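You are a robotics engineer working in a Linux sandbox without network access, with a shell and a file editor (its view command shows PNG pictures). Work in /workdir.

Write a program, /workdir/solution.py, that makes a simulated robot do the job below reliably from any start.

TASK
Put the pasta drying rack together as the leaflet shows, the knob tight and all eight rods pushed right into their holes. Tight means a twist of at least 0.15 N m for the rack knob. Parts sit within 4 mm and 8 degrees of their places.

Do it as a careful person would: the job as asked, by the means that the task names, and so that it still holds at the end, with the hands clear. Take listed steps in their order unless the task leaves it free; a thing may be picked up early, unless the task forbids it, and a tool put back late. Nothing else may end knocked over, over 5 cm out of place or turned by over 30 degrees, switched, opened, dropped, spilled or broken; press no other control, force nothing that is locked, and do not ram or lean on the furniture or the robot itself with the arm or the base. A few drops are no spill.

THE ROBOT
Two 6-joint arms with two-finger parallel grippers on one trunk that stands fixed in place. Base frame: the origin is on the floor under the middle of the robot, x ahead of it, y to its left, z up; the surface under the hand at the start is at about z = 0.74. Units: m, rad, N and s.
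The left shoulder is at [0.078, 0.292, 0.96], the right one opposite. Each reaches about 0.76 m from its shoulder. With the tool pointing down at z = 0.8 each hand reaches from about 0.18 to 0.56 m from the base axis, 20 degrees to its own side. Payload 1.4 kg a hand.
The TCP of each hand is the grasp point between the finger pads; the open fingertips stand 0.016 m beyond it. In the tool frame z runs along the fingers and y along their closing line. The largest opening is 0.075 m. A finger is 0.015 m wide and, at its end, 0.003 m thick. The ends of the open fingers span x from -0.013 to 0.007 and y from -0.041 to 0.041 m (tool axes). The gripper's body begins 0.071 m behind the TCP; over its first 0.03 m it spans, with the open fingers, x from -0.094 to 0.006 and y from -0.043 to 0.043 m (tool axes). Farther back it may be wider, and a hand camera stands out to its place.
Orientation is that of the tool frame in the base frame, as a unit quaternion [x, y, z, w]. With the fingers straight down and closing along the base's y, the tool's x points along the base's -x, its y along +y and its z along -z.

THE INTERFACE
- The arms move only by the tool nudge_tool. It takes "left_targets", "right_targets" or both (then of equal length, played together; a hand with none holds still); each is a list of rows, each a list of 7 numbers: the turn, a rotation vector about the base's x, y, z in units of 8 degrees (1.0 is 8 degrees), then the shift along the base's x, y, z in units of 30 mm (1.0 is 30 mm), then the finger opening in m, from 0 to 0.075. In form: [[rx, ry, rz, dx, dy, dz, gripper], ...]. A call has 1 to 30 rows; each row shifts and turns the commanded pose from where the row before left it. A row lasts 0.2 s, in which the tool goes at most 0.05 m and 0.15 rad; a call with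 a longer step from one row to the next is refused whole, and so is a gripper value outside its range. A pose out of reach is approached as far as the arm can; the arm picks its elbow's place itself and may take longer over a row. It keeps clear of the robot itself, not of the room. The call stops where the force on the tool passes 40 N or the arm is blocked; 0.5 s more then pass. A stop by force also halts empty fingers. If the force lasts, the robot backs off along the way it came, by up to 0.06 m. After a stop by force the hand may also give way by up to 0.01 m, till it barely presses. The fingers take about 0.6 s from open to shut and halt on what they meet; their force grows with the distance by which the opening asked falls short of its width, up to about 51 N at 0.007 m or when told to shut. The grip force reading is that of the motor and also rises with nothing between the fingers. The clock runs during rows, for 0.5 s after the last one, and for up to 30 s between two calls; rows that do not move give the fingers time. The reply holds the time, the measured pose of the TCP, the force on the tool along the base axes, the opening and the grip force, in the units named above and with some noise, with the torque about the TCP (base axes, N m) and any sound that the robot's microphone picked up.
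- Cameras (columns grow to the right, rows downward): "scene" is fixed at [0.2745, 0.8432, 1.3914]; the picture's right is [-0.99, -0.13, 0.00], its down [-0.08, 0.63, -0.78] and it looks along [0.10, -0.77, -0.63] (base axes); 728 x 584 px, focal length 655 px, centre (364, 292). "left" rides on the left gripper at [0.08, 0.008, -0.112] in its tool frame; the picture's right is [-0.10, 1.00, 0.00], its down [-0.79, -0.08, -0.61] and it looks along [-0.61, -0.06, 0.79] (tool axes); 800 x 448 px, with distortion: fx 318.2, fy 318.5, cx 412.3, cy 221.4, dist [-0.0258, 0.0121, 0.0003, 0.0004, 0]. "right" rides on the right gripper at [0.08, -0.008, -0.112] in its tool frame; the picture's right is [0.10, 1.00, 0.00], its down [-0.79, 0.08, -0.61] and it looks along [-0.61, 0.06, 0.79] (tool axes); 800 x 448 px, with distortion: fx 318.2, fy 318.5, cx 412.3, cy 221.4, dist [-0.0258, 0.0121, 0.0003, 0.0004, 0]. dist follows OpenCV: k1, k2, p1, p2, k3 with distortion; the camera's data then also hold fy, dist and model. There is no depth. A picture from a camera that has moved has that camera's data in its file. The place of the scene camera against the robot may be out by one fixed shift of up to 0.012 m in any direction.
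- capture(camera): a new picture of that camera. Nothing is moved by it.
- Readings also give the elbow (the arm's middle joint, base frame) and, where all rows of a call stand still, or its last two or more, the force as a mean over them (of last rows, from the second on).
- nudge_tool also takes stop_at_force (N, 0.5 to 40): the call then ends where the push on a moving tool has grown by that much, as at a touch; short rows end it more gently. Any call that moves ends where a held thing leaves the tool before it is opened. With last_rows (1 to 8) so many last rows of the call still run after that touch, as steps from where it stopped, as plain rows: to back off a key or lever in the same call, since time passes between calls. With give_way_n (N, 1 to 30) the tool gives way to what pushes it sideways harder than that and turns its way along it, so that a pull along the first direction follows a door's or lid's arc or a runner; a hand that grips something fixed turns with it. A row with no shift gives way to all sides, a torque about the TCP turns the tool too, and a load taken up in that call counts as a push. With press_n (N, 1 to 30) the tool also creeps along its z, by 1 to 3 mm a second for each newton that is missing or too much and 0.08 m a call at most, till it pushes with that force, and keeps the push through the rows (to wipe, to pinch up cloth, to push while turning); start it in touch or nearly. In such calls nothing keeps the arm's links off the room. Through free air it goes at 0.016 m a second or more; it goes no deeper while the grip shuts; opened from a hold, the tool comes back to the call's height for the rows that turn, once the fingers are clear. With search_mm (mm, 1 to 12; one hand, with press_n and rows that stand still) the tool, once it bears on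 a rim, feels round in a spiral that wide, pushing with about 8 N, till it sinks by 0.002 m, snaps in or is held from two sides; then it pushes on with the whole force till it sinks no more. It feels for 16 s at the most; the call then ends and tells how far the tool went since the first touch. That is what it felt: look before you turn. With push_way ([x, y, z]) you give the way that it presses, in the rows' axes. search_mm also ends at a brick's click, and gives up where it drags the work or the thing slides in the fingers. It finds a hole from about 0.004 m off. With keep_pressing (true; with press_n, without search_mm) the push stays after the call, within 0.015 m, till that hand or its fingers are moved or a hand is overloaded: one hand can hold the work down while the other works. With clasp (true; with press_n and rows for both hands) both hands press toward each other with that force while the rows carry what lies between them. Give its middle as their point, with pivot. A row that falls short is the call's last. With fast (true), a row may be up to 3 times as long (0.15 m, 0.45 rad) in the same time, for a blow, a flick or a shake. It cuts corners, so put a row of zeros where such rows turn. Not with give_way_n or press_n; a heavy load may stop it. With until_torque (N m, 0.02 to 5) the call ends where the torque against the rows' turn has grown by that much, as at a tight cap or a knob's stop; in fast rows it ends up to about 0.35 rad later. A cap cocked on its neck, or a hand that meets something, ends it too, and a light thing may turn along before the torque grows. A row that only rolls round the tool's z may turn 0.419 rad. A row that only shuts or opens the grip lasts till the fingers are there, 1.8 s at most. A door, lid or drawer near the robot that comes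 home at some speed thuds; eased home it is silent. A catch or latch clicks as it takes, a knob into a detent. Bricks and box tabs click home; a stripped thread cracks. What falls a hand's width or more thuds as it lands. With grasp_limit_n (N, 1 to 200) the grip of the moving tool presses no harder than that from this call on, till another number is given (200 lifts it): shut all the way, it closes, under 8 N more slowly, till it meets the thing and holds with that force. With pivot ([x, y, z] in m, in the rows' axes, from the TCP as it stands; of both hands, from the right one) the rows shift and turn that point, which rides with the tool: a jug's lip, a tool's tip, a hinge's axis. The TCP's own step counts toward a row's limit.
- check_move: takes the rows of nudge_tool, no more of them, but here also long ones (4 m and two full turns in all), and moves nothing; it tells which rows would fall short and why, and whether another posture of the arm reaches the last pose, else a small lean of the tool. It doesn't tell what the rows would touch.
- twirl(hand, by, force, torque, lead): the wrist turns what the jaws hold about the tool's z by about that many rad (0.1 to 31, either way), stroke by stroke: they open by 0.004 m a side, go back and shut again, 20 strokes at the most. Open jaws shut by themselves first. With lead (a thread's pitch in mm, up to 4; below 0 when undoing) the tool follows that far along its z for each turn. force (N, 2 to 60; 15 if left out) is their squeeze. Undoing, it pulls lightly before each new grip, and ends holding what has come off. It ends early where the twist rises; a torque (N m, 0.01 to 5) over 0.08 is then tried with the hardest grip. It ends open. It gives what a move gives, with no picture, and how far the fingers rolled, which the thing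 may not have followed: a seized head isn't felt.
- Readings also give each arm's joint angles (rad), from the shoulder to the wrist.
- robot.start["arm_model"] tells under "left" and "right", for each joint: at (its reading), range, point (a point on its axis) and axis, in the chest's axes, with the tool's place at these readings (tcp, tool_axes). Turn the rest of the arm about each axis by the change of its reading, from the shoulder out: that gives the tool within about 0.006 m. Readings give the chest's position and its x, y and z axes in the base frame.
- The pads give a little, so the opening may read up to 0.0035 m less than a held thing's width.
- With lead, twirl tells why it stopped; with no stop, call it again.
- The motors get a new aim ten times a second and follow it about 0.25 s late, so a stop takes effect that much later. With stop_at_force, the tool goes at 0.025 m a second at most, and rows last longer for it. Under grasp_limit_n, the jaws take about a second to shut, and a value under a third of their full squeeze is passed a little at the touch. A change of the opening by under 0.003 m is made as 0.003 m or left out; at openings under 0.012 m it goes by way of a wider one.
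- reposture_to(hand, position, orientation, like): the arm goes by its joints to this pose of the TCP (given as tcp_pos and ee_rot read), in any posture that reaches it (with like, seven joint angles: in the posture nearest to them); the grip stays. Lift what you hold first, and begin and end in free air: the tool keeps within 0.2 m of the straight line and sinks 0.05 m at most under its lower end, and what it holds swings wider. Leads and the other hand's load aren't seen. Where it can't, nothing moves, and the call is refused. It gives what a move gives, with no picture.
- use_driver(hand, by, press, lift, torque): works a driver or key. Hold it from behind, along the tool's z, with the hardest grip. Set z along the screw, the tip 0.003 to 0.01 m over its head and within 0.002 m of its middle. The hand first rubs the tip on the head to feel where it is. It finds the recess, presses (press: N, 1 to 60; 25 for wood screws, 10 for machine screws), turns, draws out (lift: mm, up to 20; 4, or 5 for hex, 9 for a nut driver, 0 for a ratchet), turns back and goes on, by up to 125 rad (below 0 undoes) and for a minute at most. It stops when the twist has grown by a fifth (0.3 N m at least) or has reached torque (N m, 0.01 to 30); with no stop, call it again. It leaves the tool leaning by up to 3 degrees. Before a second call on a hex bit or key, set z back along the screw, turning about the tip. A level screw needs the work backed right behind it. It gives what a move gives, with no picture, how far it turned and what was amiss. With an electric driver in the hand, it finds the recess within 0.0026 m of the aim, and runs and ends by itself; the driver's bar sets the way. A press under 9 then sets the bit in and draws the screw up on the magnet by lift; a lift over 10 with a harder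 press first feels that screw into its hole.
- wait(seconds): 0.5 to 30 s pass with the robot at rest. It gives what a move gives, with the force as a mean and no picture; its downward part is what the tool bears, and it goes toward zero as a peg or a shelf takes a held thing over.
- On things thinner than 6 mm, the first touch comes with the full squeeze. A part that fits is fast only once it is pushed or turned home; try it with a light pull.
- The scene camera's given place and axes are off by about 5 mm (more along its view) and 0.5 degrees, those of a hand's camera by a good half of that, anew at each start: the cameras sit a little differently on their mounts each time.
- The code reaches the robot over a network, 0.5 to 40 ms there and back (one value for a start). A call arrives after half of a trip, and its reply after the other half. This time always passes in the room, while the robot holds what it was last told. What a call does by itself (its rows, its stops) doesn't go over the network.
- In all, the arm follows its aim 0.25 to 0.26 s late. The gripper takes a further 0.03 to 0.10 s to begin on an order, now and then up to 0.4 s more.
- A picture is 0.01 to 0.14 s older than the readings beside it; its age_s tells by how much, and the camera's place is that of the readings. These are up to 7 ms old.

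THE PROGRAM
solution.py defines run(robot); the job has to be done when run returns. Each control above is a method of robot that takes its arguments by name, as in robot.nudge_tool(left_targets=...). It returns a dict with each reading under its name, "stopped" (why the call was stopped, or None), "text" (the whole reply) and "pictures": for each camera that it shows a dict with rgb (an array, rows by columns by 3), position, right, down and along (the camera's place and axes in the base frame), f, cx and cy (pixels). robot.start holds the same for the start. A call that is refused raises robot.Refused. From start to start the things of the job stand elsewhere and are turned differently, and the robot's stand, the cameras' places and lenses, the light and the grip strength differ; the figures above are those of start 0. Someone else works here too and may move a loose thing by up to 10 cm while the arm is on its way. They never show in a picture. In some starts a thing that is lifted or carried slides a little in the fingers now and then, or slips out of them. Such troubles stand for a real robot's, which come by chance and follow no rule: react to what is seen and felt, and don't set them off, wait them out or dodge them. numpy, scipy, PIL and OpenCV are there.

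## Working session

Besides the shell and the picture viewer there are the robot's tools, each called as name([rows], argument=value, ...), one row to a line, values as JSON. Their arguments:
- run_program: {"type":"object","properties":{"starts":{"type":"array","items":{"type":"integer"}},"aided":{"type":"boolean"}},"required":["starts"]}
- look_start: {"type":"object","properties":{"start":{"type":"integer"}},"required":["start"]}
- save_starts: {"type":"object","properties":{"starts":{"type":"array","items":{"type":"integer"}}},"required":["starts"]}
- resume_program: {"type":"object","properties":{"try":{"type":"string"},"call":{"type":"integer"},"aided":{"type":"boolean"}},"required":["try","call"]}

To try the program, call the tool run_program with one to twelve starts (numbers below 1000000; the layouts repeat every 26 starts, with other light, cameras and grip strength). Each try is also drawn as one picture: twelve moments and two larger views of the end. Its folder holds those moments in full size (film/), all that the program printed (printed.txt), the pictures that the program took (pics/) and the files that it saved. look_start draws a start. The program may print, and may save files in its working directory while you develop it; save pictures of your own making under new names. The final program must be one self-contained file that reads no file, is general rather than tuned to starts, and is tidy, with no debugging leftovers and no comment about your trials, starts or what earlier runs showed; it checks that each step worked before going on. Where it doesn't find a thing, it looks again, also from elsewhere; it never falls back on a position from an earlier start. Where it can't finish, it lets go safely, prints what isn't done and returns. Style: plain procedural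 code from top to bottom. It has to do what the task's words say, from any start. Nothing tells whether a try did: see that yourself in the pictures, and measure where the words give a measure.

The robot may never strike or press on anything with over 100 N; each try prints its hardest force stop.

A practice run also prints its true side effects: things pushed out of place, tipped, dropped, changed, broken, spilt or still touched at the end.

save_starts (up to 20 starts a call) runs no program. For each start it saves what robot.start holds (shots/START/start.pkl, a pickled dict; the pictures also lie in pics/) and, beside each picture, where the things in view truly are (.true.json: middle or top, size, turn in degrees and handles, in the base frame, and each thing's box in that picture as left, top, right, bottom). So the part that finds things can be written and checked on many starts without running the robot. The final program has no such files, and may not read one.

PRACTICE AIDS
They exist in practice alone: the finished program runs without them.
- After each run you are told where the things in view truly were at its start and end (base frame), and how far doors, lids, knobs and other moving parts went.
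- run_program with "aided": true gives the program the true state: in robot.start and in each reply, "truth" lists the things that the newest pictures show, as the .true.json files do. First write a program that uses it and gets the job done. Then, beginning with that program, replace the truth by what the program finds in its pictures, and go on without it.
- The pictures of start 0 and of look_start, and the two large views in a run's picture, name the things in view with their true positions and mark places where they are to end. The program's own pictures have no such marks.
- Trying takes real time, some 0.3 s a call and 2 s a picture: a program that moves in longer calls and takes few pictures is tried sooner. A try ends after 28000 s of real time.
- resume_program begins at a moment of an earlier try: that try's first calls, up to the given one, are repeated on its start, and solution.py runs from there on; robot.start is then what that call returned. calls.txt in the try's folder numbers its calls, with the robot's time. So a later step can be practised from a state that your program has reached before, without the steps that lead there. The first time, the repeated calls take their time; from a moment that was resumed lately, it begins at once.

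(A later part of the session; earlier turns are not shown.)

```bash
cd /workdir; cat src/task.py
```

```text
# ---------------------------------------------------------------- the foot, the post and what goes on it

RIMS = {UPPER: [0.0105], POST: [0.0245], RED: [0.079, 0.055], SPACER: [0.0552, 0.031], GREEN: [0.0215], KNOB: [0.0092]}
OVER_RIM = 0.0065
UNDERSIDE = {UPPER: 0.014, POST: POST_END, RED: 0.012, SPACER: 0.017, GREEN: 0.012, KNOB: 0.016}
KNOB_STARTED = 0.0085


def blockers():
    """The loose parts that lie where the foot has to go."""
    lower_bar = part_boxes(LOWER, WORLD["site"])
    return [name for name in loose() if name != LOWER and clearance(name, where(name), lower_bar if name == UPPER else foot_boxes()) < 0.012]


def choose_site():
    """Picks the rack's place: within easy reach of both arms, with room to turn, and with few parts to clear away."""
    options, lower_bar = [], where(LOWER)[:3, 3]
    for x, y, yaw in product(np.arange(0.36, 0.56, 0.01), np.arange(-0.12, 0.121, 0.01), (np.pi / 4, -np.pi / 4)):
        WORLD["site"] = pose([x, y, TABLE + 0.014], rz(yaw))
        room = min(box_distance(WORLD["site"][:3, 3], fixture_boxes(), 0.2) - 0.02, x - WORLD["table"][0] + 0.005) - FOOT_RADIUS
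        cost = ((x - 0.41) / 0.05) ** 2 + (y / 0.045) ** 2 + 250 * max(-room, 0) + np.linalg.norm(lower_bar - WORLD["site"][:3, 3])
        options.append((cost + 0.7 * len(blockers()), WORLD["site"]))
    WORLD["site"] = min(options, key=lambda option: option[0])[1]


def out_of_reach_later():
    """The parts that can be got at now, but not once the rack stands."""
    names = [name for name in STACK[1:] if name in loose() and not can_take(name, job_of(name)["boxes"])]
    return [name for name in names if can_take(name, obstacles([name])) or name != POST and np.isfinite(plan_drawing(name)[0])]


def shake_rack(shift, tilt):
    """Adds doubt about the rack after a touch: its foot may have slid, and its post may lean in its loose seat."""
    loosen(LOWER, [shift, shift, 0, 0, 0, 8 * shift])
    if POST in WORLD["rack"]:
        loosen(POST, [0.0002, 0.0002, 0, tilt, tilt, 0.004], pose(apply(where(POST), [0, 0, -0.12])))


def off_seat(name):
    """How a part lies against its seat: sideways, in height and in angle."""
    step = step_between(nearest_turn(name, seat(name)), where(name))
    return np.hypot(step[0], step[1]), step[2], np.linalg.norm(step[3:])


def seated(name):
    aside, height, angle = off_seat(name)
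    return aside < 0.003 and abs(height) < (KNOB_STARTED if name == KNOB else 0.0025) and angle < (0.25 if name == KNOB else 0.11)


def join_rack(name):
    """From now on a part counts as being in its seat, with the little play that it has there."""
    if name != LOWER:
        under, T = SEAT[name][0], nearest_turn(name, seat(name))
        lift = np.clip(off_seat(name)[1], 0, KNOB_STARTED) if name == KNOB else 0
        put(name, inv(where(under)) @ shifted(T, lift * UP), [0.0002, 0.0002, 0.001 if name == KNOB else 0.0002, 0.002, 0.002, 0.025], under)
    WORLD["rack"].append(name)


def lay_lower_bar():
    set_down(LOWER, WORLD["site"])
    if np.linalg.norm((where(LOWER) - WORLD["site"])[:2, 3]) > 0.015:
        raise Setback("the %s has not come to lie at its site" % LOWER)
    join_rack(LOWER)


def fit_on(name):
    """Lowers a held part onto the rack, guided by both hands' cameras, and lets it go in its seat.

    Its rims are the heights over the seat below which it is past an edge that it can catch on."""
    hand, under, guides = carrier(name), SEAT[name][0], WORLD["rack"][2:] or list(WORLD["rack"])

    def aim(height):
        return tool_for(name, shifted(nearest_turn(name, seat(name)), height * UP))

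    def fine_aim(height):
        tip = apply(THINGS[name]["T"], -UNDERSIDE[name] * np.sign(where(name)[2, 2]) * UP)
        return aim(height), tip, allowing(0.0005, 0.0022, 0.014)

    def look_twice():
        if max(*look(OTHER[hand], [name, *guides])[1:], *check_hold(name, guides)) < AGREES:
            raise Setback("the %s is not where it was" % under)

    def line_up(height):
        go_straight(hand, aim(height), 0.2)
        for _ in range(3):
            look_twice()
            if fine_step(hand, *fine_aim(height))[0] < 1.4:
                break
            settle({hand: fine_aim(height)}, 3)

    def gets_past(rim):
        step = fine_step(hand, *fine_aim(rim - 0.005))[1]
        follow({hand: timed(hand, true_joints(hand) + [0 * step, step], 0.12)}, False)
        return off_seat(name)[1] < rim

    stand_back(OTHER[hand])
    shake_rack(0.002, 0.003)
    carry(name, job_of(name), guides)
    point = seat(name)[:3, 3] + (RIMS[name][0] + OVER_RIM - UNDERSIDE[name]) * UP
    watch(OTHER[hand], [name, GREEN if name == KNOB else under], point, reached(hand, [aim(0.0)]))
    look_twice()
    for rim in RIMS[name]:
        if rim == RIMS[name][0]:
            line_up(rim + OVER_RIM)
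        else:
            go_straight(hand, aim(rim + OVER_RIM), 0.12, False)
        for attempt in count(1):
            if gets_past(rim):
                break
            if attempt == 6:
                raise Setback("the %s does not go on" % name)
            shake_rack(0.002, 0.004)
            line_up(rim + OVER_RIM)
    for height in np.linspace(off_seat(name)[1], 0.001, 1 + int(np.ceil(off_seat(name)[1] / 0.014)))[1:] if name != KNOB else ():
        go_straight(hand, aim(height), 0.12, False)
        if off_seat(name)[1] > height + 0.004:
            break
    let_go(name)
    shake_rack(0.002, 0.004)
    T = nearest_turn(name, seat(name))
    put(name, inv(where(under)) @ shifted(T, 0.007 * (name == KNOB) * UP), [0.001, 0.001, 0.004, 0.02, 0.02, 0.03], under)
    seen = max(look(camera, [name, *guides])[0] for camera in (OTHER[hand], hand))
    if seen < AGREES or not seated(name):
        forget(name)
        raise Setback("the %s does not sit in its place" % name)
    join_rack(name)


# ---------------------------------------------------------------- the knob

KNOB_OPENING, TWIST = 0.046, 0.33


def knob_arc(hand):
    """The cost, the lean and the headings of the widest clockwise stroke that a hand can make on the knob."""
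    centre, options = where(KNOB)[:3, 3], []
    for half, lean in product((52, 44, 36, 28), (48, 56, 40)):
        headings = bearing(hand, centre) + np.radians(np.linspace(half, -half, 15))
        cost = hold_costs(hand, KNOB_OPENING, knob_poses(np.radians(lean), headings), 0 * UP, obstacles([KNOB])).max()
        options.append((cost + (52 - half) / 6 + abs(lean - 48) / 16, np.radians(lean), headings))
    return min(options, key=lambda option: option[0])


def knob_poses(lean, headings):
    return pose(where(KNOB)[:3, 3] + 0.002 * UP, tool_axes(headings, lean))


def turning_hand():
    """The hand that can turn the knob best, with the lean and the headings of its stroke."""
    arcs = {hand: knob_arc(hand) for hand in SIDE}
    hand = min(SIDE, key=lambda hand: arcs[hand][0])
    if np.isinf(arcs[hand][0]):
        raise Setback("no hand can turn the %s" % KNOB)
    return hand, *arcs[hand][1:]


def hold_foot(hand, coming):
    """Takes the foot by the end of a bar, clear of the other arm's coming joint angles."""
    options = []
    for name, S, lean in product((LOWER, UPPER), symmetries(LOWER), (28, 35, 45, 52)):
        G = S @ pose([-0.08, 0, 0.004], tool_axes(0, np.radians(lean)))
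        cost = hold_costs(hand, 0.06, (where(name) @ G)[None], 0 * UP, obstacles([name]))[0]
        if np.isfinite(cost):
            apart = arm_gaps(hand, *arm_balls(hand, reached(hand, [where(name) @ G]), 0.06), coming)[0]
            options.append((cost + 100 * max(0.06 - apart, 0) + abs(lean - 45) / 20, name, G))
    if not options:
        raise Setback("the %s hand cannot hold the foot" % hand)
    take_hold(hand, *min(options, key=lambda option: option[0])[1:])


def check_knob(hand):
    """How high the knob stands over its seat."""
    shake_rack(0.001, 0.004)
    loosen(KNOB, [0.0002, 0.0002, 0.002, 0.003, 0.003, 0])
    if look(hand, [KNOB, GREEN, POST, SPACER])[0] < AGREES:
        forget(KNOB)
        raise Setback("the %s is not on the post" % KNOB)
    return off_seat(KNOB)[1]


def tighten():
    """Screws the knob down stroke by stroke, while the other hand holds the foot."""
    hand, lean, headings = turning_hand()
    stand_back(hand)
    hold_foot(OTHER[hand], reached(hand, knob_poses(lean, headings)))
    shake_rack(0.002, 0.003)
    reach_for(hand, KNOB, inv(where(KNOB)) @ knob_poses(lean, headings[0]), KNOB_OPENING)
    for stroke in range(45):
        grip(hand, 0.0)
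        if abs(ARMS[hand]["width"] - WIDTH[KNOB] + 0.001) > 0.004:
            raise Setback("the fingers have missed the %s" % KNOB)
        reply = follow({hand: rows_through(hand, knob_poses(lean, headings[1:]), 0.8)}, False, until_torque=TWIST)
        stopped, twist = reply["stopped"], reply[hand + "_moment"][2]
        ARMS[hand]["opening"] = KNOB_OPENING
        T = tool_pose(hand)
        back = headings[wrap(headings - np.arctan2(T[1, 2], T[0, 2])) > -0.02][::-1]
        follow({hand: rows_through(hand, knob_poses(lean, back if len(back) else headings[:1]), 1.0)}, fingers_first=True)
        if stopped or stroke % 5 == 4:
            height = check_knob(hand)
            if twist > 0.8 * TWIST and height < 0.002:
                break
    else:
        raise Setback("the %s does not come tight" % KNOB)
    WORLD["tight"] = True
    grip(OTHER[hand], 0.06)
    back_off(SIDE)
    shake_rack(0.003, 0.003)
    look(OTHER[hand], [LOWER, UPPER, POST])


def turn_rack(angle):
    """Turns the whole rack clockwise by its knob, which only makes that tighter."""
    hand, lean, headings = turning_hand()
    stand_back(OTHER[hand])
    sweep = min(angle + 0.08, headings[0] - headings[-1])
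    headings = headings.mean() + np.linspace(sweep / 2, -sweep / 2, 15)
    take_hold(hand, KNOB, inv(where(KNOB)) @ knob_poses(lean, headings[0]))
    poses = knob_poses(lean, headings[1:])
    THINGS[LOWER]["T"] = swung(where(LOWER), where(KNOB)[:3, 3], 0.08 - sweep)
    shake_rack(0.005, 0.003)
    follow({hand: rows_through(hand, poses, 0.5)}, False)
    grip(hand, approach_opening(KNOB))
    back_off([hand])
    if min(look(hand, [GREEN, KNOB, POST, RED, SPACER])[:2]) < AGREES:
        raise Setback("the rack has not turned as it should")


# ---------------------------------------------------------------- the rods

def opposite(hole):
    return hole[0], (hole[1] + 2) % 4


def turn_needed(hole):
    """The clockwise angle that would bring a hole, or the one opposite, to face left."""
    out = -hole_pose(hole, 0)[:3, 2]
    return (np.arctan2(out[1], out[0]) - np.pi / 2 + 0.22) % np.pi - 0.22


def open_holes():
    """The holes still to be filled or pushed home, of the red hub first."""
    holes = [[(hub, side) for side in range(4) if (hub, side) not in WORLD["home"]] for hub in (RED, GREEN)]
    return holes[0] or holes[1]


def tip_in(rod, hole):
    """Where a rod's tip lies in a hole: across it, both ways, and in depth."""
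    T = where(rod)
    mouth = hole_pose(hole, 0) @ pose([0, 0, ROD_HALF])
    return apply(inv(mouth), T[:3, 3] + ROD_HALF * np.sign(T[:3, 2] @ mouth[:3, 2]) * T[:3, 2])


def choose_rod(hand):
    """The rod that a hand can best take to its hole; one that lies in the way of the foot goes first."""
    options = []
    for rod in [rod for rod in loose() if rod in RODS and rod not in WORLD["chosen"].values()]:
        cost = min(plan_transfer(rod, rod_job(rod, hand))[0], 20) - 10 * SIDE[hand] * np.clip(where(rod)[1, 3] - where(RED)[1, 3], -0.1, 0.1)
        options.append((cost - 30 * (clearance(rod, where(rod), foot_boxes(12)) < 0.005 and can_take(rod, obstacles([rod]))), rod))
    if not options:
        raise Setback("no rod is left for the %s hand" % hand)
    return min(options)[1]


def retake_rod(hand, hole):
    """Takes hold of a rod that sits in its hole."""
    rod = WORLD["holes"][hole]
    relabel(rod, where(rod) @ pose(R=rx(np.pi * (where(rod)[:3, 2] @ hole_pose(hole, 0)[:3, 2] < 0))))
    job = rod_job(rod, hand)
    costs, poses = grasp_costs(hand, rod, where(rod) @ symmetries(rod)[:36], job["way"] / 2, job["boxes"])
    best = np.argmin(costs + grasps(rod)[1])
    relabel(rod, poses[best])
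    take_hold(hand, rod, grasps(rod)[0][best])
    take_over(hand, rod)
    del WORLD["holes"][hole]
    return rod


def push_pair():
    """Pushes two rods into opposite holes at once, so that each holds the rack against the other."""
    pair = WORLD["pair"]

    def aim(hand, depth):
        return tool_for(rods[hand], nearest_turn(rods[hand], hole_pose(pair[hand], depth)))

    def depth_of(hand):
        return tip_in(rods[hand], pair[hand])[2]

    def look_at_tips(hands):
        if max(max(check_hold(rods[hand], [pair[hand][0], POST])) for hand in hands) < AGREES:
            raise Setback("the rack is not where it was")

    def push(force):
        paths = {hand: reached(hand, [aim(hand, depth_of(hand) + 0.001)] * 3) for hand in SIDE}
        follow(paths, False, {hand: np.append(force * hole_pose(pair[hand], 0)[:3, 2], np.zeros(3)) for hand in SIDE})

    rods = {hand: carried(hand)[0] for hand in SIDE if carried(hand)}
    outside = list(rods)
    shake_rack(0.002, 0.003)
    for hand in outside:
        carry(rods[hand], rod_job(rods[hand], hand), [pair[hand][0], POST])
    rods.update({hand: retake_rod(hand, pair[hand]) for hand in SIDE if hand not in outside})
    for attempt in range(5):
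        if outside:
            follow({hand: straight_rows(hand, aim(hand, -0.005), 0.2) for hand in outside}, not attempt)
            shake_rack(0.001 * attempt, 0.002 + 0.003 * attempt)
            for _ in range(2):
                look_at_tips(outside)
                settle({hand: (aim(hand, -0.004), apply(THINGS[rods[hand]]["T"], ROD_HALF * UP),
                               allowing(0.0005, 0.0015, 0.02, hole_pose(pair[hand], 0)[:3, 2])) for hand in outside})
            for depth in (0.004, 0.01):
                follow({hand: straight_rows(hand, aim(hand, depth), 0.1) for hand in outside}, False)
        for force in (2, 4, 6, 8):
            push(force)
        home = depth_of("left") + depth_of("right") > 2 * HOLE_DEPTH - 0.005
        push(2)
        if home:
            break
        shake_rack(0.005, 0.015)
        look_at_tips(SIDE)
        outside = [hand for hand in SIDE if depth_of(hand) < 0.008]
        follow({hand: [true_joints(hand)] * 2 for hand in SIDE}, False)
    else:
        raise Setback("a rod does not go into the %s" % pair["left"][0])
    for hand, rod in rods.items():
        if slipped_out(rod):
            raise Setback("a rod has slipped out of the fingers")
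    for hand, rod in rods.items():
        ARMS[hand]["opening"] = approach_opening(rod)
        sit_in(rod, pair[hand], HOLE_DEPTH)
    WORLD["chosen"] = {}
    play({hand: [ARMS[hand]["aim"]] for hand in SIDE})
    back_off(SIDE)
    shake_rack(0.004, 0.006)
    for hand, rod in rods.items():
        check_rods(hand, [rod])


def sit_in(rod, hole, depth):
    """From now on a rod counts as sitting in a hole, where it droops a little."""
    mouth = hole_pose(hole, 0) @ pose([0, 0, ROD_HALF + depth / 2])
    put(rod, inv(where(hole[0])) @ displaced(mouth, np.append(np.zeros(3), 0.055 * np.cross(mouth[:3, 2], UP))) @ pose([0, 0, depth / 2 - ROD_HALF]),
        np.zeros(6), hole[0])
    loosen(rod, [0.0003, 0.0003, 0.003, 0.025, 0.025, 0], mouth)
    WORLD["holes"][hole] = rod


def check_rods(camera, rods):
    """Measures rods in their holes, and notes which of them are right home."""
    holes = {rod: hole for hole, rod in WORLD["holes"].items()}
    for rod, score in zip(rods, look(camera, [*rods, RED, GREEN, POST])):
        if score < AGREES:
            forget(rod)
            raise Setback("a rod is not in its hole")
        WORLD["home"] = WORLD["home"] - {holes[rod]} | ({holes[rod]} if tip_in(rod, holes[rod])[2] > HOLE_DEPTH - 0.002 else set())


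def work_on_rods():
    """Does one step towards filling the next two holes: turns the rack, fetches a rod, or pushes the pair home."""
    hole = min(open_holes(), key=turn_needed)
    held = [name for hand in SIDE for name in carried(hand)]
    if turn_needed(hole) > (0.45 if held else 0.2):
        WORLD["chosen"] = {}
        return move_aside(held[0]) if held else turn_rack(turn_needed(hole))
    hole = hole if hole_pose(hole, 0)[1, 2] < 0 else opposite(hole)
    WORLD["pair"] = {"left": hole, "right": opposite(hole)}
    for hand in SIDE:
        if WORLD["pair"][hand] in WORLD["holes"]:
            WORLD["chosen"].pop(hand, None)
        elif WORLD["chosen"].get(hand) not in loose() + held:
            WORLD["chosen"][hand] = choose_rod(hand)
    for name in held:
        if name not in WORLD["chosen"].values() or not ready(name):
            return move_aside(name)
    waiting = [rod for rod in WORLD["chosen"].values() if rod not in held]
    return fetch(waiting[0]) if waiting else push_pair()


def inspect():
    """Looks the finished rack over from both sides."""
    for hand in SIDE:
        stand_back(OTHER[hand])
        rods = [rod for rod in RODS if SIDE[hand] * (where(rod)[1, 3] - where(RED)[1, 3] + 0.1 * (where(rod)[0, 3] - where(RED)[0, 3])) > 0]
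        for rod in rods:
            loosen(rod, [0, 0, 0.002, 0, 0, 0], where(rod))
        watch(hand, rods, where(SPACER)[:3, 3] + [0, 0.05 * SIDE[hand], 0])
        check_rods(hand, rods)
    WORLD["inspected"] = not open_holes()


# ---------------------------------------------------------------- the whole job

MOST_IDLE_STEPS = 30


def search_on_rack(pic):
    """Looks whether the part that is due, or a rod, has come to rest on the rack itself."""
    due = [name for name in STACK if name not in WORLD["rack"]]
    if due and due[0] in missing() and due[0] != LOWER:
        name = due[0]
        tries = [try_place(pic, name, shifted(seat(name), height * UP), [0.002, 0.002, 0.004, 0.05, 0.05, 0.1])
                 for height in np.arange(0, RIMS[name][0] + OVER_RIM, 0.007)]
        score, T = max(tries, key=lambda found: found[0])
        if score > 0.72:
            put(name, T, [0.002, 0.002, 0.003, 0.03, 0.03, 0.05])
            measure(pic, [name] + WORLD["rack"])
    for hole in WORLD["pair"].values() if not due else ():
        rods = [name for name in missing() if name in RODS]
        if rods and hole not in WORLD["holes"]:
            tries = [try_place(pic, rods[0], hole_pose(hole, depth), [0.003, 0.004, 0.004, 0.06, 0.06, 0.06]) for depth in (0.01, 0.018)]
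            if max(score for score, _ in tries) > 0.75:
                sit_in(rods[0], hole, 0.015)
                measure(pic, [rods[0], hole[0]])


def take_stock(pic):
    """Measures everything in a picture, and looks for the parts that are missing or that it does not show where they were."""
    scores = measure(pic, [name for name in known() if not carrier(name)])
    doubtful = {name: THINGS.pop(name) for name in loose() if scores.get(name, 1) < 0.45}
    if WORLD["rack"]:
        search_on_rack(pic)
    search_missing(pic, True)
    THINGS.update({name: thing for name, thing in doubtful.items() if name not in THINGS})


def find_missing():
    """Looks for lost parts from ever other places."""
    for index, hand in product(range(len(OVERVIEWS)), SIDE):
        T = overview_pose(hand, index)
        if missing() and gaps(hand, reached(hand, T), OPEN, obstacles(carried(hand)), load_balls(hand)) > 0.02:
            stand_back(OTHER[hand])
            travel(hand, T)
            take_stock(picture(hand))
            if missing():
                take_stock(picture("scene"))
    if missing():
        raise Setback("not found: %s" % ", ".join(missing()))


def get_clear():
    """After a setback, frees each hand from what it touches; a part that it still holds stays in it."""
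    for hand in SIDE:
        for name in carried(hand):
            if slipped_out(name):
                forget(name)
        near = gaps(hand, true_joints(hand), ARMS[hand]["width"], obstacles(carried(hand)), load_balls(hand)) < 0.012
        if near and carried(hand):
            go_straight(hand, shifted(tool_pose(hand), way_out(carried(hand)[0])), 0.2, False)
        elif near:
            grip(hand, min(OPEN, ARMS[hand]["width"] + 0.02))
            back_off([hand])
    if WORLD["rack"]:
        shake_rack(0.008, 0.004)
    for hand in SIDE:
        take_stock(picture(hand))


def next_step():
    """Does the next thing that the job needs."""
    take_stock(picture("scene"))
    find_missing()
    due = [name for name in STACK if name not in WORLD["rack"]]
    held = [name for hand in SIDE for name in carried(hand)]
    if due:
        name = due[0]
        first = (blockers() or out_of_reach_later()) if name in (LOWER, UPPER) and not held else []
        if held and held[0] != name:
            move_aside(held[0])
        elif name != LOWER and not held and seated(name):
            join_rack(name)
        elif first:
            move_aside(first[0]) if can_take(first[0], obstacles(first[:1])) else make_way(first[0])
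        elif ready(name):
            lay_lower_bar() if name == LOWER else fit_on(name)
        else:
            fetch(name)
    elif not WORLD["tight"]:
        tighten()
    elif open_holes():
        work_on_rods()
    else:
        inspect()


def give_up():
    """Puts down what the hands hold and says what is not done."""
    for hand in SIDE:
        try:
            get_clear()
            for name in carried(hand):
                move_aside(name)
        except (Setback, WORLD["robot"].Refused) as trouble:
            print("While putting things down:", trouble)
    left = ["the %s is not in place" % name for name in STACK if name not in WORLD["rack"]]
    left += ["the knob is not tight"] * (not WORLD["tight"]) + ["%d rods are not home" % (8 - len(WORLD["home"]))] * (len(WORLD["home"]) < 8)
    print("Not done:", "; ".join(left) or "the last look over the rack")


def run(robot):
    begin(robot)
    work(robot)


def work(robot):
    most_done, idle, shaken = 0, 0, False
    while not WORLD["inspected"] and idle < MOST_IDLE_STEPS:
        try:
            if WORLD["site"] is None:
                survey()
                choose_site()
            if shaken:
                get_clear()
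            next_step()
            shaken = False
        except (Setback, robot.Refused) as trouble:
            print("Setback:", trouble)
            shaken, WORLD["failures"] = True, WORLD["failures"] + 1
        done, idle = len(WORLD["rack"]) + len(WORLD["home"]) + WORLD["tight"], idle + 1
        if done > most_done:
            most_done, idle, WORLD["failures"] = done, 0, 0
    if WORLD["inspected"]:
        print("The rack is together, its knob tight and its eight rods home.")
    else:
        give_up()
    for hand in SIDE:
        try:
            stand_back(hand)
        except (Setback, robot.Refused) as trouble:
            print("While standing back:", trouble)
```

```bash
cd /workdir; cat src/handling.py
```

```text
# ---------------------------------------------------------------- choosing how to hold a part and where to put it

STACK = [LOWER, UPPER, POST, RED, SPACER, GREEN, KNOB]
WIDTH = {LOWER: 0.04, UPPER: 0.04, POST: 0.026, RED: 0.0586, GREEN: 0.0586, SPACER: 0.028, KNOB: 0.031, **dict.fromkeys(RODS, 0.01)}
SEAT = {UPPER: (LOWER, pose(R=rz(np.pi / 2))), POST: (UPPER, pose([0, 0, 0.014 - POST_SHOULDER])),
        RED: (POST, pose([0, 0, POST_COLLAR + 0.012])), SPACER: (POST, pose([0, 0, POST_COLLAR + 0.041])),
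        GREEN: (POST, pose([0, 0, POST_COLLAR + 0.07], rz(np.pi / 4))), KNOB: (POST, pose([0, 0, POST_COLLAR + 0.098]))}
HOVER = {LOWER: 0.035, UPPER: 0.034, POST: 0.046, RED: 0.111, SPACER: 0.087, GREEN: 0.053, KNOB: 0.029}
LIFT = 0.035 * UP
FOOT_RADIUS, HOLE_DEPTH = 0.122, 0.019


@lru_cache(maxsize=None)
def symmetries(name):
    """The turns after which a part looks the same."""
    count = 2 if name in (LOWER, UPPER) else 36 if name in RODS + [KNOB] else 4
    turns = rz(2 * np.pi * np.arange(count) / count)
    return pose(R=np.vstack([turns, turns @ rx(np.pi)]) if name in RODS + [RED, SPACER, GREEN] else turns)


def nearest_turn(name, T):
    """Of the poses in which a part looks as it does in T, the one nearest to how it lies."""
    poses, R = T @ symmetries(name), where(name)[:3, :3]
    T = poses[(poses[:, :3, :3] * R).sum((1, 2)).argmax()]
    return T @ pose(R=rz(yaw_of(T[:3, :3].T @ R))) if name in RODS + [KNOB] else T


def approach_opening(name):
    return min(OPEN, WIDTH[name] + 0.02)


@lru_cache(maxsize=None)
def grasps(name):
    """The tool's poses in a part's frame at which the part can be held, and their costs.

    A spot gives a point on the part as it lies, how far the TCP stays short of it, the tool's heading and a cost."""
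    height, R = lying(name)[0][:2]
    if name in (LOWER, UPPER):
        spots = [(-0.042, 0, 0, 0, 0), (0.042, 0, 0, 0, 0), (-0.065, 0, 0, 0, 1), (-0.085, -0.002, 0.004, 0, 3)]
        leans, best = range(-14, 57, 7), 21
    elif name == POST:
        spots = [(x, 0, 0, heading, abs(x) * 12) for x in (-0.06, -0.03, -0.012, 0.005, 0.022) for heading in (0, np.pi)]
        leans, best = range(-30, 51, 5), -10
    elif name in RODS:
        spots = [(-0.023, 0, 0.008, 0, 0), (-0.023, 0, 0.011, 0, 0.4), (-0.023, 0.002, 0.013, 0, 1.5)]
        leans, best = range(0, 56, 5), 20
    else:
        x, z = {SPACER: (-0.006, 0.006), KNOB: (0, 0.005)}.get(name, (-0.018, 0.003))
        spots = [(0, 0.003 * (name == KNOB), 0, 0, 0), (0.6 * x, 0.6 * z, 0.006, 0, 0.6), (x, z, 0.011, 0, 2)]
        leans, best = [*range(-50, -8, 14), *range(-8, 61, 4), *range(70, 150, 10)], 44
    found, balls = [], hand_balls(approach_opening(name))
    for (x, z, short, heading, cost), lean in product(spots, np.radians(leans)):
        G = backed(pose([x, 0, z], tool_axes(heading, lean)), short)
        tip = G[2, 3] - 0.016 * np.cos(lean) - 0.006 * abs(np.sin(lean))
        G = pose(R=R.T) @ shifted(G, max(0.0035 - height - tip, 0) * UP)
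        if (box_distance(apply(G, balls[:, :3]), part_boxes(name, np.eye(4))) - balls[:, 3]).min() > 0.002:
            found.append((G, cost + min(((np.degrees(lean) - best) / (14 if name in RODS else 30)) ** 2, 5)))
    return tuple(np.array(column) for column in zip(*found))


def hold_costs(hand, opening, T, way, boxes, lenient=False):
    """The cost of holding something at each of the tool's poses: the hand comes or goes along its fingers, and moves with it along a way."""
    costs = np.full(T.shape[:-2], np.inf)
    usable = (T[..., 2, 2] < 0.4) & (solve_arm(hand, T)[1] > -0.25)
    if usable.any():
        T = T[usable]
        Q, room = joints_for(hand, np.stack([T, backed(T, 0.025), backed(T, 0.055), shifted(T, way / 2), shifted(T, way)], 1))
        room, gap = room.min(1), np.full(len(T), -1.0)
        inside = room > (0.018 if lenient else 0.035)
        if inside.any():
            gap[inside] = gaps(hand, Q[inside], opening, boxes).min(1)
        strain = 0.006 / np.maximum(room, 0.03) ** 2 + 0.3 * (Q[:, 0, 4] - np.pi / 2) ** 2 + 1.5 * T[:, 2, 1] ** 2
        costs[usable] = np.where(gap > (-0.002 if lenient else 0.001), strain + 400 * np.maximum(0.003 - gap, 0), np.inf)
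    return costs


def grasp_costs(hand, name, poses, way, boxes, among=slice(None)):
    """For each grasp, the least cost of holding a part at one of the poses, and that pose."""
    costs = hold_costs(hand, approach_opening(name), poses[:, None] @ grasps(name)[0][among], way, boxes)
    return costs.min(0), poses[costs.argmin(0)]


def pick_costs(hand, name, boxes):
    """For each grasp, the cost of taking a part from where it lies, and its pose for that. Setbacks make the choice vary."""
    costs, poses = grasp_costs(hand, name, where(name) @ symmetries(name), way_out(name), boxes)
    return costs + grasps(name)[1] + WORLD["chance"].uniform(0, 0.7 * WORLD["failures"], len(costs)), poses


def can_take(name, boxes):
    return any(np.isfinite(pick_costs(hand, name, boxes)[0]).any() for hand in SIDE)


def loose():
    """The parts that lie about."""
    return [name for name in known() if not THINGS[name]["parent"] and name not in WORLD["rack"]]


def seat(name):
    """The pose in which a part belongs: on the part under it or, before that one is in place, over the site."""
    if name == LOWER:
        return WORLD["site"]
    under, T = SEAT[name]
    return (where(under) if under in WORLD["rack"] else seat(under)) @ T


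def hole_pose(hole, depth):
    """The pose of a rod whose tip is so deep in a hole; a hole is a hub and the number of its side."""
    hub, side = hole
    return where(hub) @ pose(R=rz(side * np.pi / 2)) @ pose([HUB_HALF - depth + ROD_HALF, 0, 0], ry(-np.pi / 2))


def way_out(name):
    """The straight move that takes a part clear of what it lies on or sits in."""
    T = where(name)
    if name in SEAT and WORLD["rack"]:
        off = T[:3, 3] - seat(name)[:3, 3]
        if np.hypot(off[0], off[1]) < 0.015 and abs(T[2, 2]) > 0.9:
            return max(HOVER[name] - off[2], 0.005) * UP
    if name in RODS and RED in WORLD["rack"] and T[2, 3] > TABLE + 0.12:
        off = (T[:3, 3] - where(RED)[:3, 3]) * [1, 1, 0]
        return np.clip(0.12 - np.linalg.norm(off), 0.005, 0.04) * unit(off)
    return LIFT


def spot_job(name, T):
    """A job names a part's goals, the way back from them, what stands about, and the hands that may do it."""
    return {"goals": T @ symmetries(name), "way": LIFT, "boxes": obstacles([name]), "hands": list(SIDE)}


def rod_job(name, hand, skip=()):
    """The job of taking a rod to the hand's next hole; the hand keeps to its side of the rack."""
    T = hole_pose(WORLD["pair"][hand], HOLE_DEPTH)
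    middle = pose(where(RED)[:3, 3] + 0.2 * UP, T[:3, :3]), np.array([0.25, 0.12, 0.022])
    return {"goals": T @ symmetries(name)[:36], "way": -0.044 * T[:3, 2], "boxes": obstacles([name, *skip]) + [middle], "hands": [hand]}


def job_of(name, skip=()):
    """The job of taking a part to where it belongs, among the things as they will stand by then."""
    if name in RODS:
        hands = [hand for hand, rod in WORLD["chosen"].items() if rod == name]
        return rod_job(name, hands[0], skip) if hands else dict(spot_job(name, where(name)), hands=[])
    before = [part for part in STACK[:STACK.index(name)] if part not in WORLD["rack"]]
    boxes = obstacles([name, *before, *skip]) + [box for part in before for box in part_boxes(part, seat(part))]
    return {"goals": seat(name) @ symmetries(name), "way": HOVER[name] * UP, "boxes": boxes, "hands": list(SIDE)}


def goal_costs(hand, name, job):
    return grasp_costs(hand, name, job["goals"], job["way"], job["boxes"])[0]


def tool_for(name, T):
    """The tool's pose at which the part that it holds lies at T."""
    return T @ inv(THINGS[name]["T"])


def held_cost(name, job):
    """The cost of taking a part to a goal as it is held, and that goal."""
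    costs = hold_costs(carrier(name), approach_opening(name), tool_for(name, job["goals"]), job["way"], job["boxes"], True)
    return costs.min() if carrier(name) in job["hands"] else np.inf, job["goals"][costs.argmin()]


def plan_transfer(name, job):
    """The best way to take a part from where it lies to a goal: the cost, the hand, the grasp and the part's pose for it."""
    plans = []
    for hand in job["hands"]:
        costs, poses = pick_costs(hand, name, job["boxes"])
        costs = costs + goal_costs(hand, name, job)
        plans.append((costs.min(), hand, grasps(name)[0][costs.argmin()], poses[costs.argmin()]))
    return min(plans, key=lambda plan: plan[0])


def foot_boxes(count=2):
    """The foot at its site, as a cross or, with more bars, as the circle in which it turns."""
    return [box for k in range(count) for box in part_boxes(LOWER, WORLD["site"] @ pose(R=rz(k * np.pi / count)))]


def clearance(name, poses, boxes):
    """How far a part at each of the poses would be from the boxes."""
    balls = SHAPES[name]["balls"]
    return (box_distance(balls[:, :3] @ poses[..., :3, :3].swapaxes(-1, -2) + poses[..., None, :3, 3], boxes) - balls[:, 3]).min(-1)


def free_places(name, keep_off):
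    """Poses in which a part could be put down clear of everything and of the rack's site, each with a cost, the best first."""
    edge, low, high = WORLD["table"]
    ways = lying(name)[name in RODS:] if name in RODS or abs(where(name)[2, 2]) < 0.8 else lying(name)[:1]
    chance, places = WORLD["chance"], []
    for number, (height, R, length, _, period) in enumerate(ways):
        spots = chance.uniform([max(edge + 0.03, 0.24), low, TABLE + height], [0.68, high, TABLE + height], (5000, 3))
        yaws = chance.uniform(0, period, len(spots))
        poses = pose(spots, rz(yaws) @ R)
        gap = clearance(name, poses, obstacles([name]) + foot_boxes(12 if name in RODS else 2) + keep_off)
        reach = length * np.abs(rz(yaws)[:, :2, 0])
        beyond = np.maximum(edge + reach[:, 0] - spots[:, 0], np.maximum(low - spots[:, 1], spots[:, 1] - high) + reach[:, 1])
        costs = 2 * np.linalg.norm(spots - where(name)[:3, 3], axis=1) + 40 * np.maximum(0.04 - gap, 0) + 30 * np.maximum(beyond + 0.02, 0)
        places += [(costs[i] + 0.5 * number, poses[i]) for i in np.flatnonzero((gap > 0.014) & (beyond < 0.025))]
    return sorted(places, key=lambda place: place[0])


def plan_detour(name, job, keep_off=()):
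    """The cost and the pose of a place on the table to which a part can be taken, and from which it can best be taken on to a goal."""
    def leg(T, ends, boxes):
        least = np.inf
        for hand, costs in ends.items():
            among = [i for i in np.argsort(costs)[:16] if np.isfinite(costs[i])]
            if among:
                least = min(least, (grasp_costs(hand, name, T @ symmetries(name), LIFT, boxes, among)[0] + costs[among]).min())
        return least

    boxes = obstacles([name])
    firsts = {hand: pick_costs(hand, name, boxes)[0] for hand in SIDE if not carrier(name)}
    lasts = {hand: np.minimum(goal_costs(hand, name, job), 15) + grasps(name)[1] for hand in job["hands"]}
    floor = min([costs.min() for costs in firsts.values()], default=0.0)
    best, places = (np.inf, None), free_places(name, list(keep_off))
    for cost, T in places[:60] + places[60::max(1, len(places) // 300)]:
        if cost + floor < best[0] - 0.7:
            cost += min(leg(T, lasts, job["boxes"]), 20)
            if cost + floor < best[0]:
                cost += leg(T, firsts, boxes) if firsts else held_cost(name, spot_job(name, T))[0]
                best = min(best, (cost, T), key=lambda option: option[0])
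    return best


def plan_drawing(name):
    """How a part that lies too far off to be taken can be drawn in: the cost, the hand, the tool's pose in the part's frame,
    the way, and whether the fingertips pinch it or press on its top."""
    T, boxes, plans = where(name), obstacles([name]), []
    top = max(TABLE + way[0] for way in lying(name) if TABLE + way[0] < T[2, 3] + 0.002) * 2 - TABLE
    for hand, pinch in product(SIDE, (False, True) if name in (SPACER, KNOB) else (False,)):
        ahead = bearing(hand, T[:3, 3])
        rolls = (0, 15, -15, 30, -30) if pinch else (0, 45, -45, 80, -80, 105, -105)
        heading, lean, roll = np.radians(list(product((0, 20, -20, 40, -40), range(30, 71, 4), rolls))).T
        near = T[:3, :3].T @ -rz(ahead)[:, 0]
        offset = [np.copysign(0.06, near[0]), 0, 0] if name in (LOWER, UPPER) else 0.017 * near * (name in (RED, GREEN))
        point = np.append(apply(T, offset)[:2], top - 0.011 if pinch else top + 0.004)
        tools = backed(pose(point, tool_axes(ahead + heading, lean, roll)), 0.011 if pinch else 0.015)
        for angle, length in product(np.radians((0, 25, -25, 50, -50)), (0.1, 0.07, 0.04)):
            way = -length * rz(ahead + angle)[:, 0]
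            costs = hold_costs(hand, approach_opening(name) if pinch else 0.0, tools, way, boxes)
            room = clearance(name, np.array([shifted(T, f * way) for f in (0.5, 1)]), boxes).min()
            cost = costs.min() + 200 * max(0.012 - room, 0) + 25 * (0.1 - length * np.cos(angle)) + 8 * (name in (SPACER, KNOB) and not pinch)
            plans.append((cost if room > 0 else np.inf, hand, inv(T) @ tools[costs.argmin()], way, pinch))
    return min(plans, key=lambda plan: plan[0])


def in_the_way(name):
    """The nearest loose part without which a part could be taken, or drawn in, and brought to its goal."""
    for other in sorted(set(loose()) - {name}, key=lambda other: clearance(other, where(other), part_boxes(name, where(name))))[:5]:
        job, thing = job_of(name, [other]), THINGS.pop(other)
        free = (any(np.isfinite(goal_costs(hand, name, job)).any() for hand in SIDE)
                and (can_take(name, obstacles([name])) or np.isfinite(plan_drawing(name)[0])))
        THINGS[other] = thing
        if free and can_take(other, obstacles([other])):
            return other
    raise Setback("no hand can get at the %s" % name)


# ---------------------------------------------------------------- taking, carrying and putting down

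def confirm(hand, name):
    """Measures a part from close by."""
    loosen(name, [0.002, 0.002, 0, 0, 0, 0.02])
    if look(hand, [name])[0] < AGREES:
        if name in loose():
            forget(name)
        raise Setback("the %s is not where it was" % name)


def reach_for(hand, name, G, opening):
    """Brings the tool along its fingers to the pose G in a part's frame, after a look at the part."""
    ARMS[hand]["opening"] = opening
    travel(hand, backed(where(name) @ G, 0.055))
    confirm(hand, name)
    T = where(name) @ G
    go_straight(hand, backed(T, 0.02))
    go_straight(hand, T, 0.25)
    settle({hand: (T, np.zeros(3), allowing(0.0015, 0.0015, 0.02))})


def take_hold(hand, name, G):
    reach_for(hand, name, G, approach_opening(name))
    grip(hand, 0.0)
    if abs(ARMS[hand]["width"] - WIDTH[name] + 0.001) > 0.004:
        raise Setback("the fingers have missed the %s" % name)


def take_over(hand, name):
    """From now on a part moves with the hand, whose fingers have squared it."""
    hand_over(name, hand)
    loosen(name, [0.001, 0.002, 0.001, 0.02, 0.02, 0.03], tool_pose(hand))


def pick(name, job):
    """Takes a part in the way that suits a job best, and lifts it clear."""
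    _, hand, G, T = plan_transfer(name, job)
    stand_back(OTHER[hand])
    relabel(name, T)
    way = way_out(name)
    take_hold(hand, name, G)
    take_over(hand, name)
    go_straight(hand, shifted(tool_pose(hand), way), 0.4, way[2] == LIFT[2])
    check_hold(name)


def slipped_out(name):
    return ARMS[carrier(name)]["width"] < 0.5 * WIDTH[name]


def check_hold(name, others=()):
    """Measures how a part lies in the fingers, along with other things; returns how well those agree with the picture."""
    hand = carrier(name)
    if slipped_out(name):
        forget(name)
        raise Setback("the %s has slipped out of the fingers" % name)
    loosen(name, [0.001, 0.0002, 0.001, 0.003, 0.01, 0.003], tool_pose(hand))
    pic = picture(hand)
    scores = compare(pic, [name, *others])
    if scores[0] < 0.75 and search_in_hand(pic, name, scores[0]):
        scores = compare(pic, [name, *others])
    return scores[1:]


def search_in_hand(pic, name, score):
    """Looks for a part that may have slid or turned between the fingers; tells whether a better pose was found."""
    tool, grasp = tool_pose(pic["camera"]), THINGS[name]["T"]
    tries = [try_place(pic, name, tool @ pose([x, 0, z], ry(angle)) @ grasp, [0.004, 0.004, 0.004, 0.08, 0.08, 0.08])
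             for x, z, angle in [(0, 0, a) for a in (0, 0.2, -0.2, 0.4, -0.4)] + [(0.008, 0, 0), (-0.008, 0, 0), (0, 0.008, 0)]]
    best, T = max(tries, key=lambda found: found[0])
    if best > score + 0.08:
        put(name, inv(tool) @ T, [0.002, 0.002, 0.002, 0.03, 0.03, 0.03], pic["camera"])
    return best > score + 0.08


def carry(name, job, others=()):
    """Takes a held part to the start of the way to its goal and checks the hold; returns the goal."""
    goal = held_cost(name, job)[1]
    travel(carrier(name), tool_for(name, shifted(goal, job["way"])))
    check_hold(name, others)
    if np.isinf(held_cost(name, dict(job, goals=goal[None]))[0]):
        raise Setback("the %s has slid too far in the fingers" % name)
    return goal


def let_go(name, parent=None):
    hand = carrier(name)
    grip(hand, approach_opening(name))
    hand_over(name, parent)
    back_off([hand], 0.055)


def set_down(name, T):
    """Puts a held part down on the table."""
    hand = carrier(name)
    stand_back(OTHER[hand])
    goal = carry(name, spot_job(name, T))
    go_straight(hand, tool_for(name, shifted(goal, 0.008 * UP)), 0.4)
    go_straight(hand, tool_for(name, shifted(goal, -0.001 * UP)), 0.2, False)
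    let_go(name)
    enter(name, goal)
    confirm(hand, name)


def move_aside(name, keep_off=()):
    """Puts a part where it is out of the way and well placed for its turn."""
    T = plan_detour(name, job_of(name), keep_off)[1]
    if T is None:
        raise Setback("there is no place to put the %s down" % name)
    move_to(name, T)


def move_to(name, T):
    if not carrier(name):
        pick(name, spot_job(name, T))
    if np.isfinite(held_cost(name, spot_job(name, T))[0]):
        set_down(name, T)


def draw_in(name, hand, G, way, pinch):
    """Draws a part along the table with the fingertips."""
    stand_back(OTHER[hand])
    reach_for(hand, name, G if pinch else pose(0.004 * where(name)[2, :3]) @ G, approach_opening(name) if pinch else 0.0)
    T, push = where(name) @ G, {hand: np.array([0, 0, 0 if pinch else -3.0, 0, 0, 0])}
    if pinch:
        grip(hand, 0.0)
    else:
        follow({hand: reached(hand, [shifted(T, -0.001 * UP)] * 4)}, False, push)
    forget(name)
    follow({hand: straight_rows(hand, shifted(T, way), 0.2)}, False, push)
    if pinch:
        grip(hand, approach_opening(name))
    else:
        follow({hand: reached(hand, [shifted(T, way + 0.015 * UP)] * 4)}, False)
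    back_off([hand], 0.07)
    search_missing(picture(hand), True)


def make_way(name):
    """Draws in a part that cannot be taken where it lies, or moves another one that hinders it."""
    cost, *drawing = (np.inf,) if can_take(name, obstacles([name])) or name in RODS + [POST] else plan_drawing(name)
    if np.isfinite(cost):
        draw_in(name, *drawing)
    else:
        move_aside(in_the_way(name), part_boxes(name, where(name), 0.06) + part_boxes(name, job_of(name)["goals"][0], 0.05))


def fetch(name):
    """Does one step towards having a part in a hand that can take it to its goal."""
    job = job_of(name)
    if carrier(name):
        return move_aside(name)
    direct = plan_transfer(name, job)[0]
    cost, T = plan_detour(name, job) if direct > 5 else (np.inf, None)
    if min(direct, cost) > 40 or not any(np.isfinite(goal_costs(hand, name, job)).any() for hand in job["hands"]):
        make_way(name)
    elif cost + 2 < direct:
        move_to(name, T)
    else:
        pick(name, job)


def ready(name):
    """Whether a part is in a hand that can take it to its goal."""
    return bool(carrier(name)) and np.isfinite(held_cost(name, job_of(name))[0])
```

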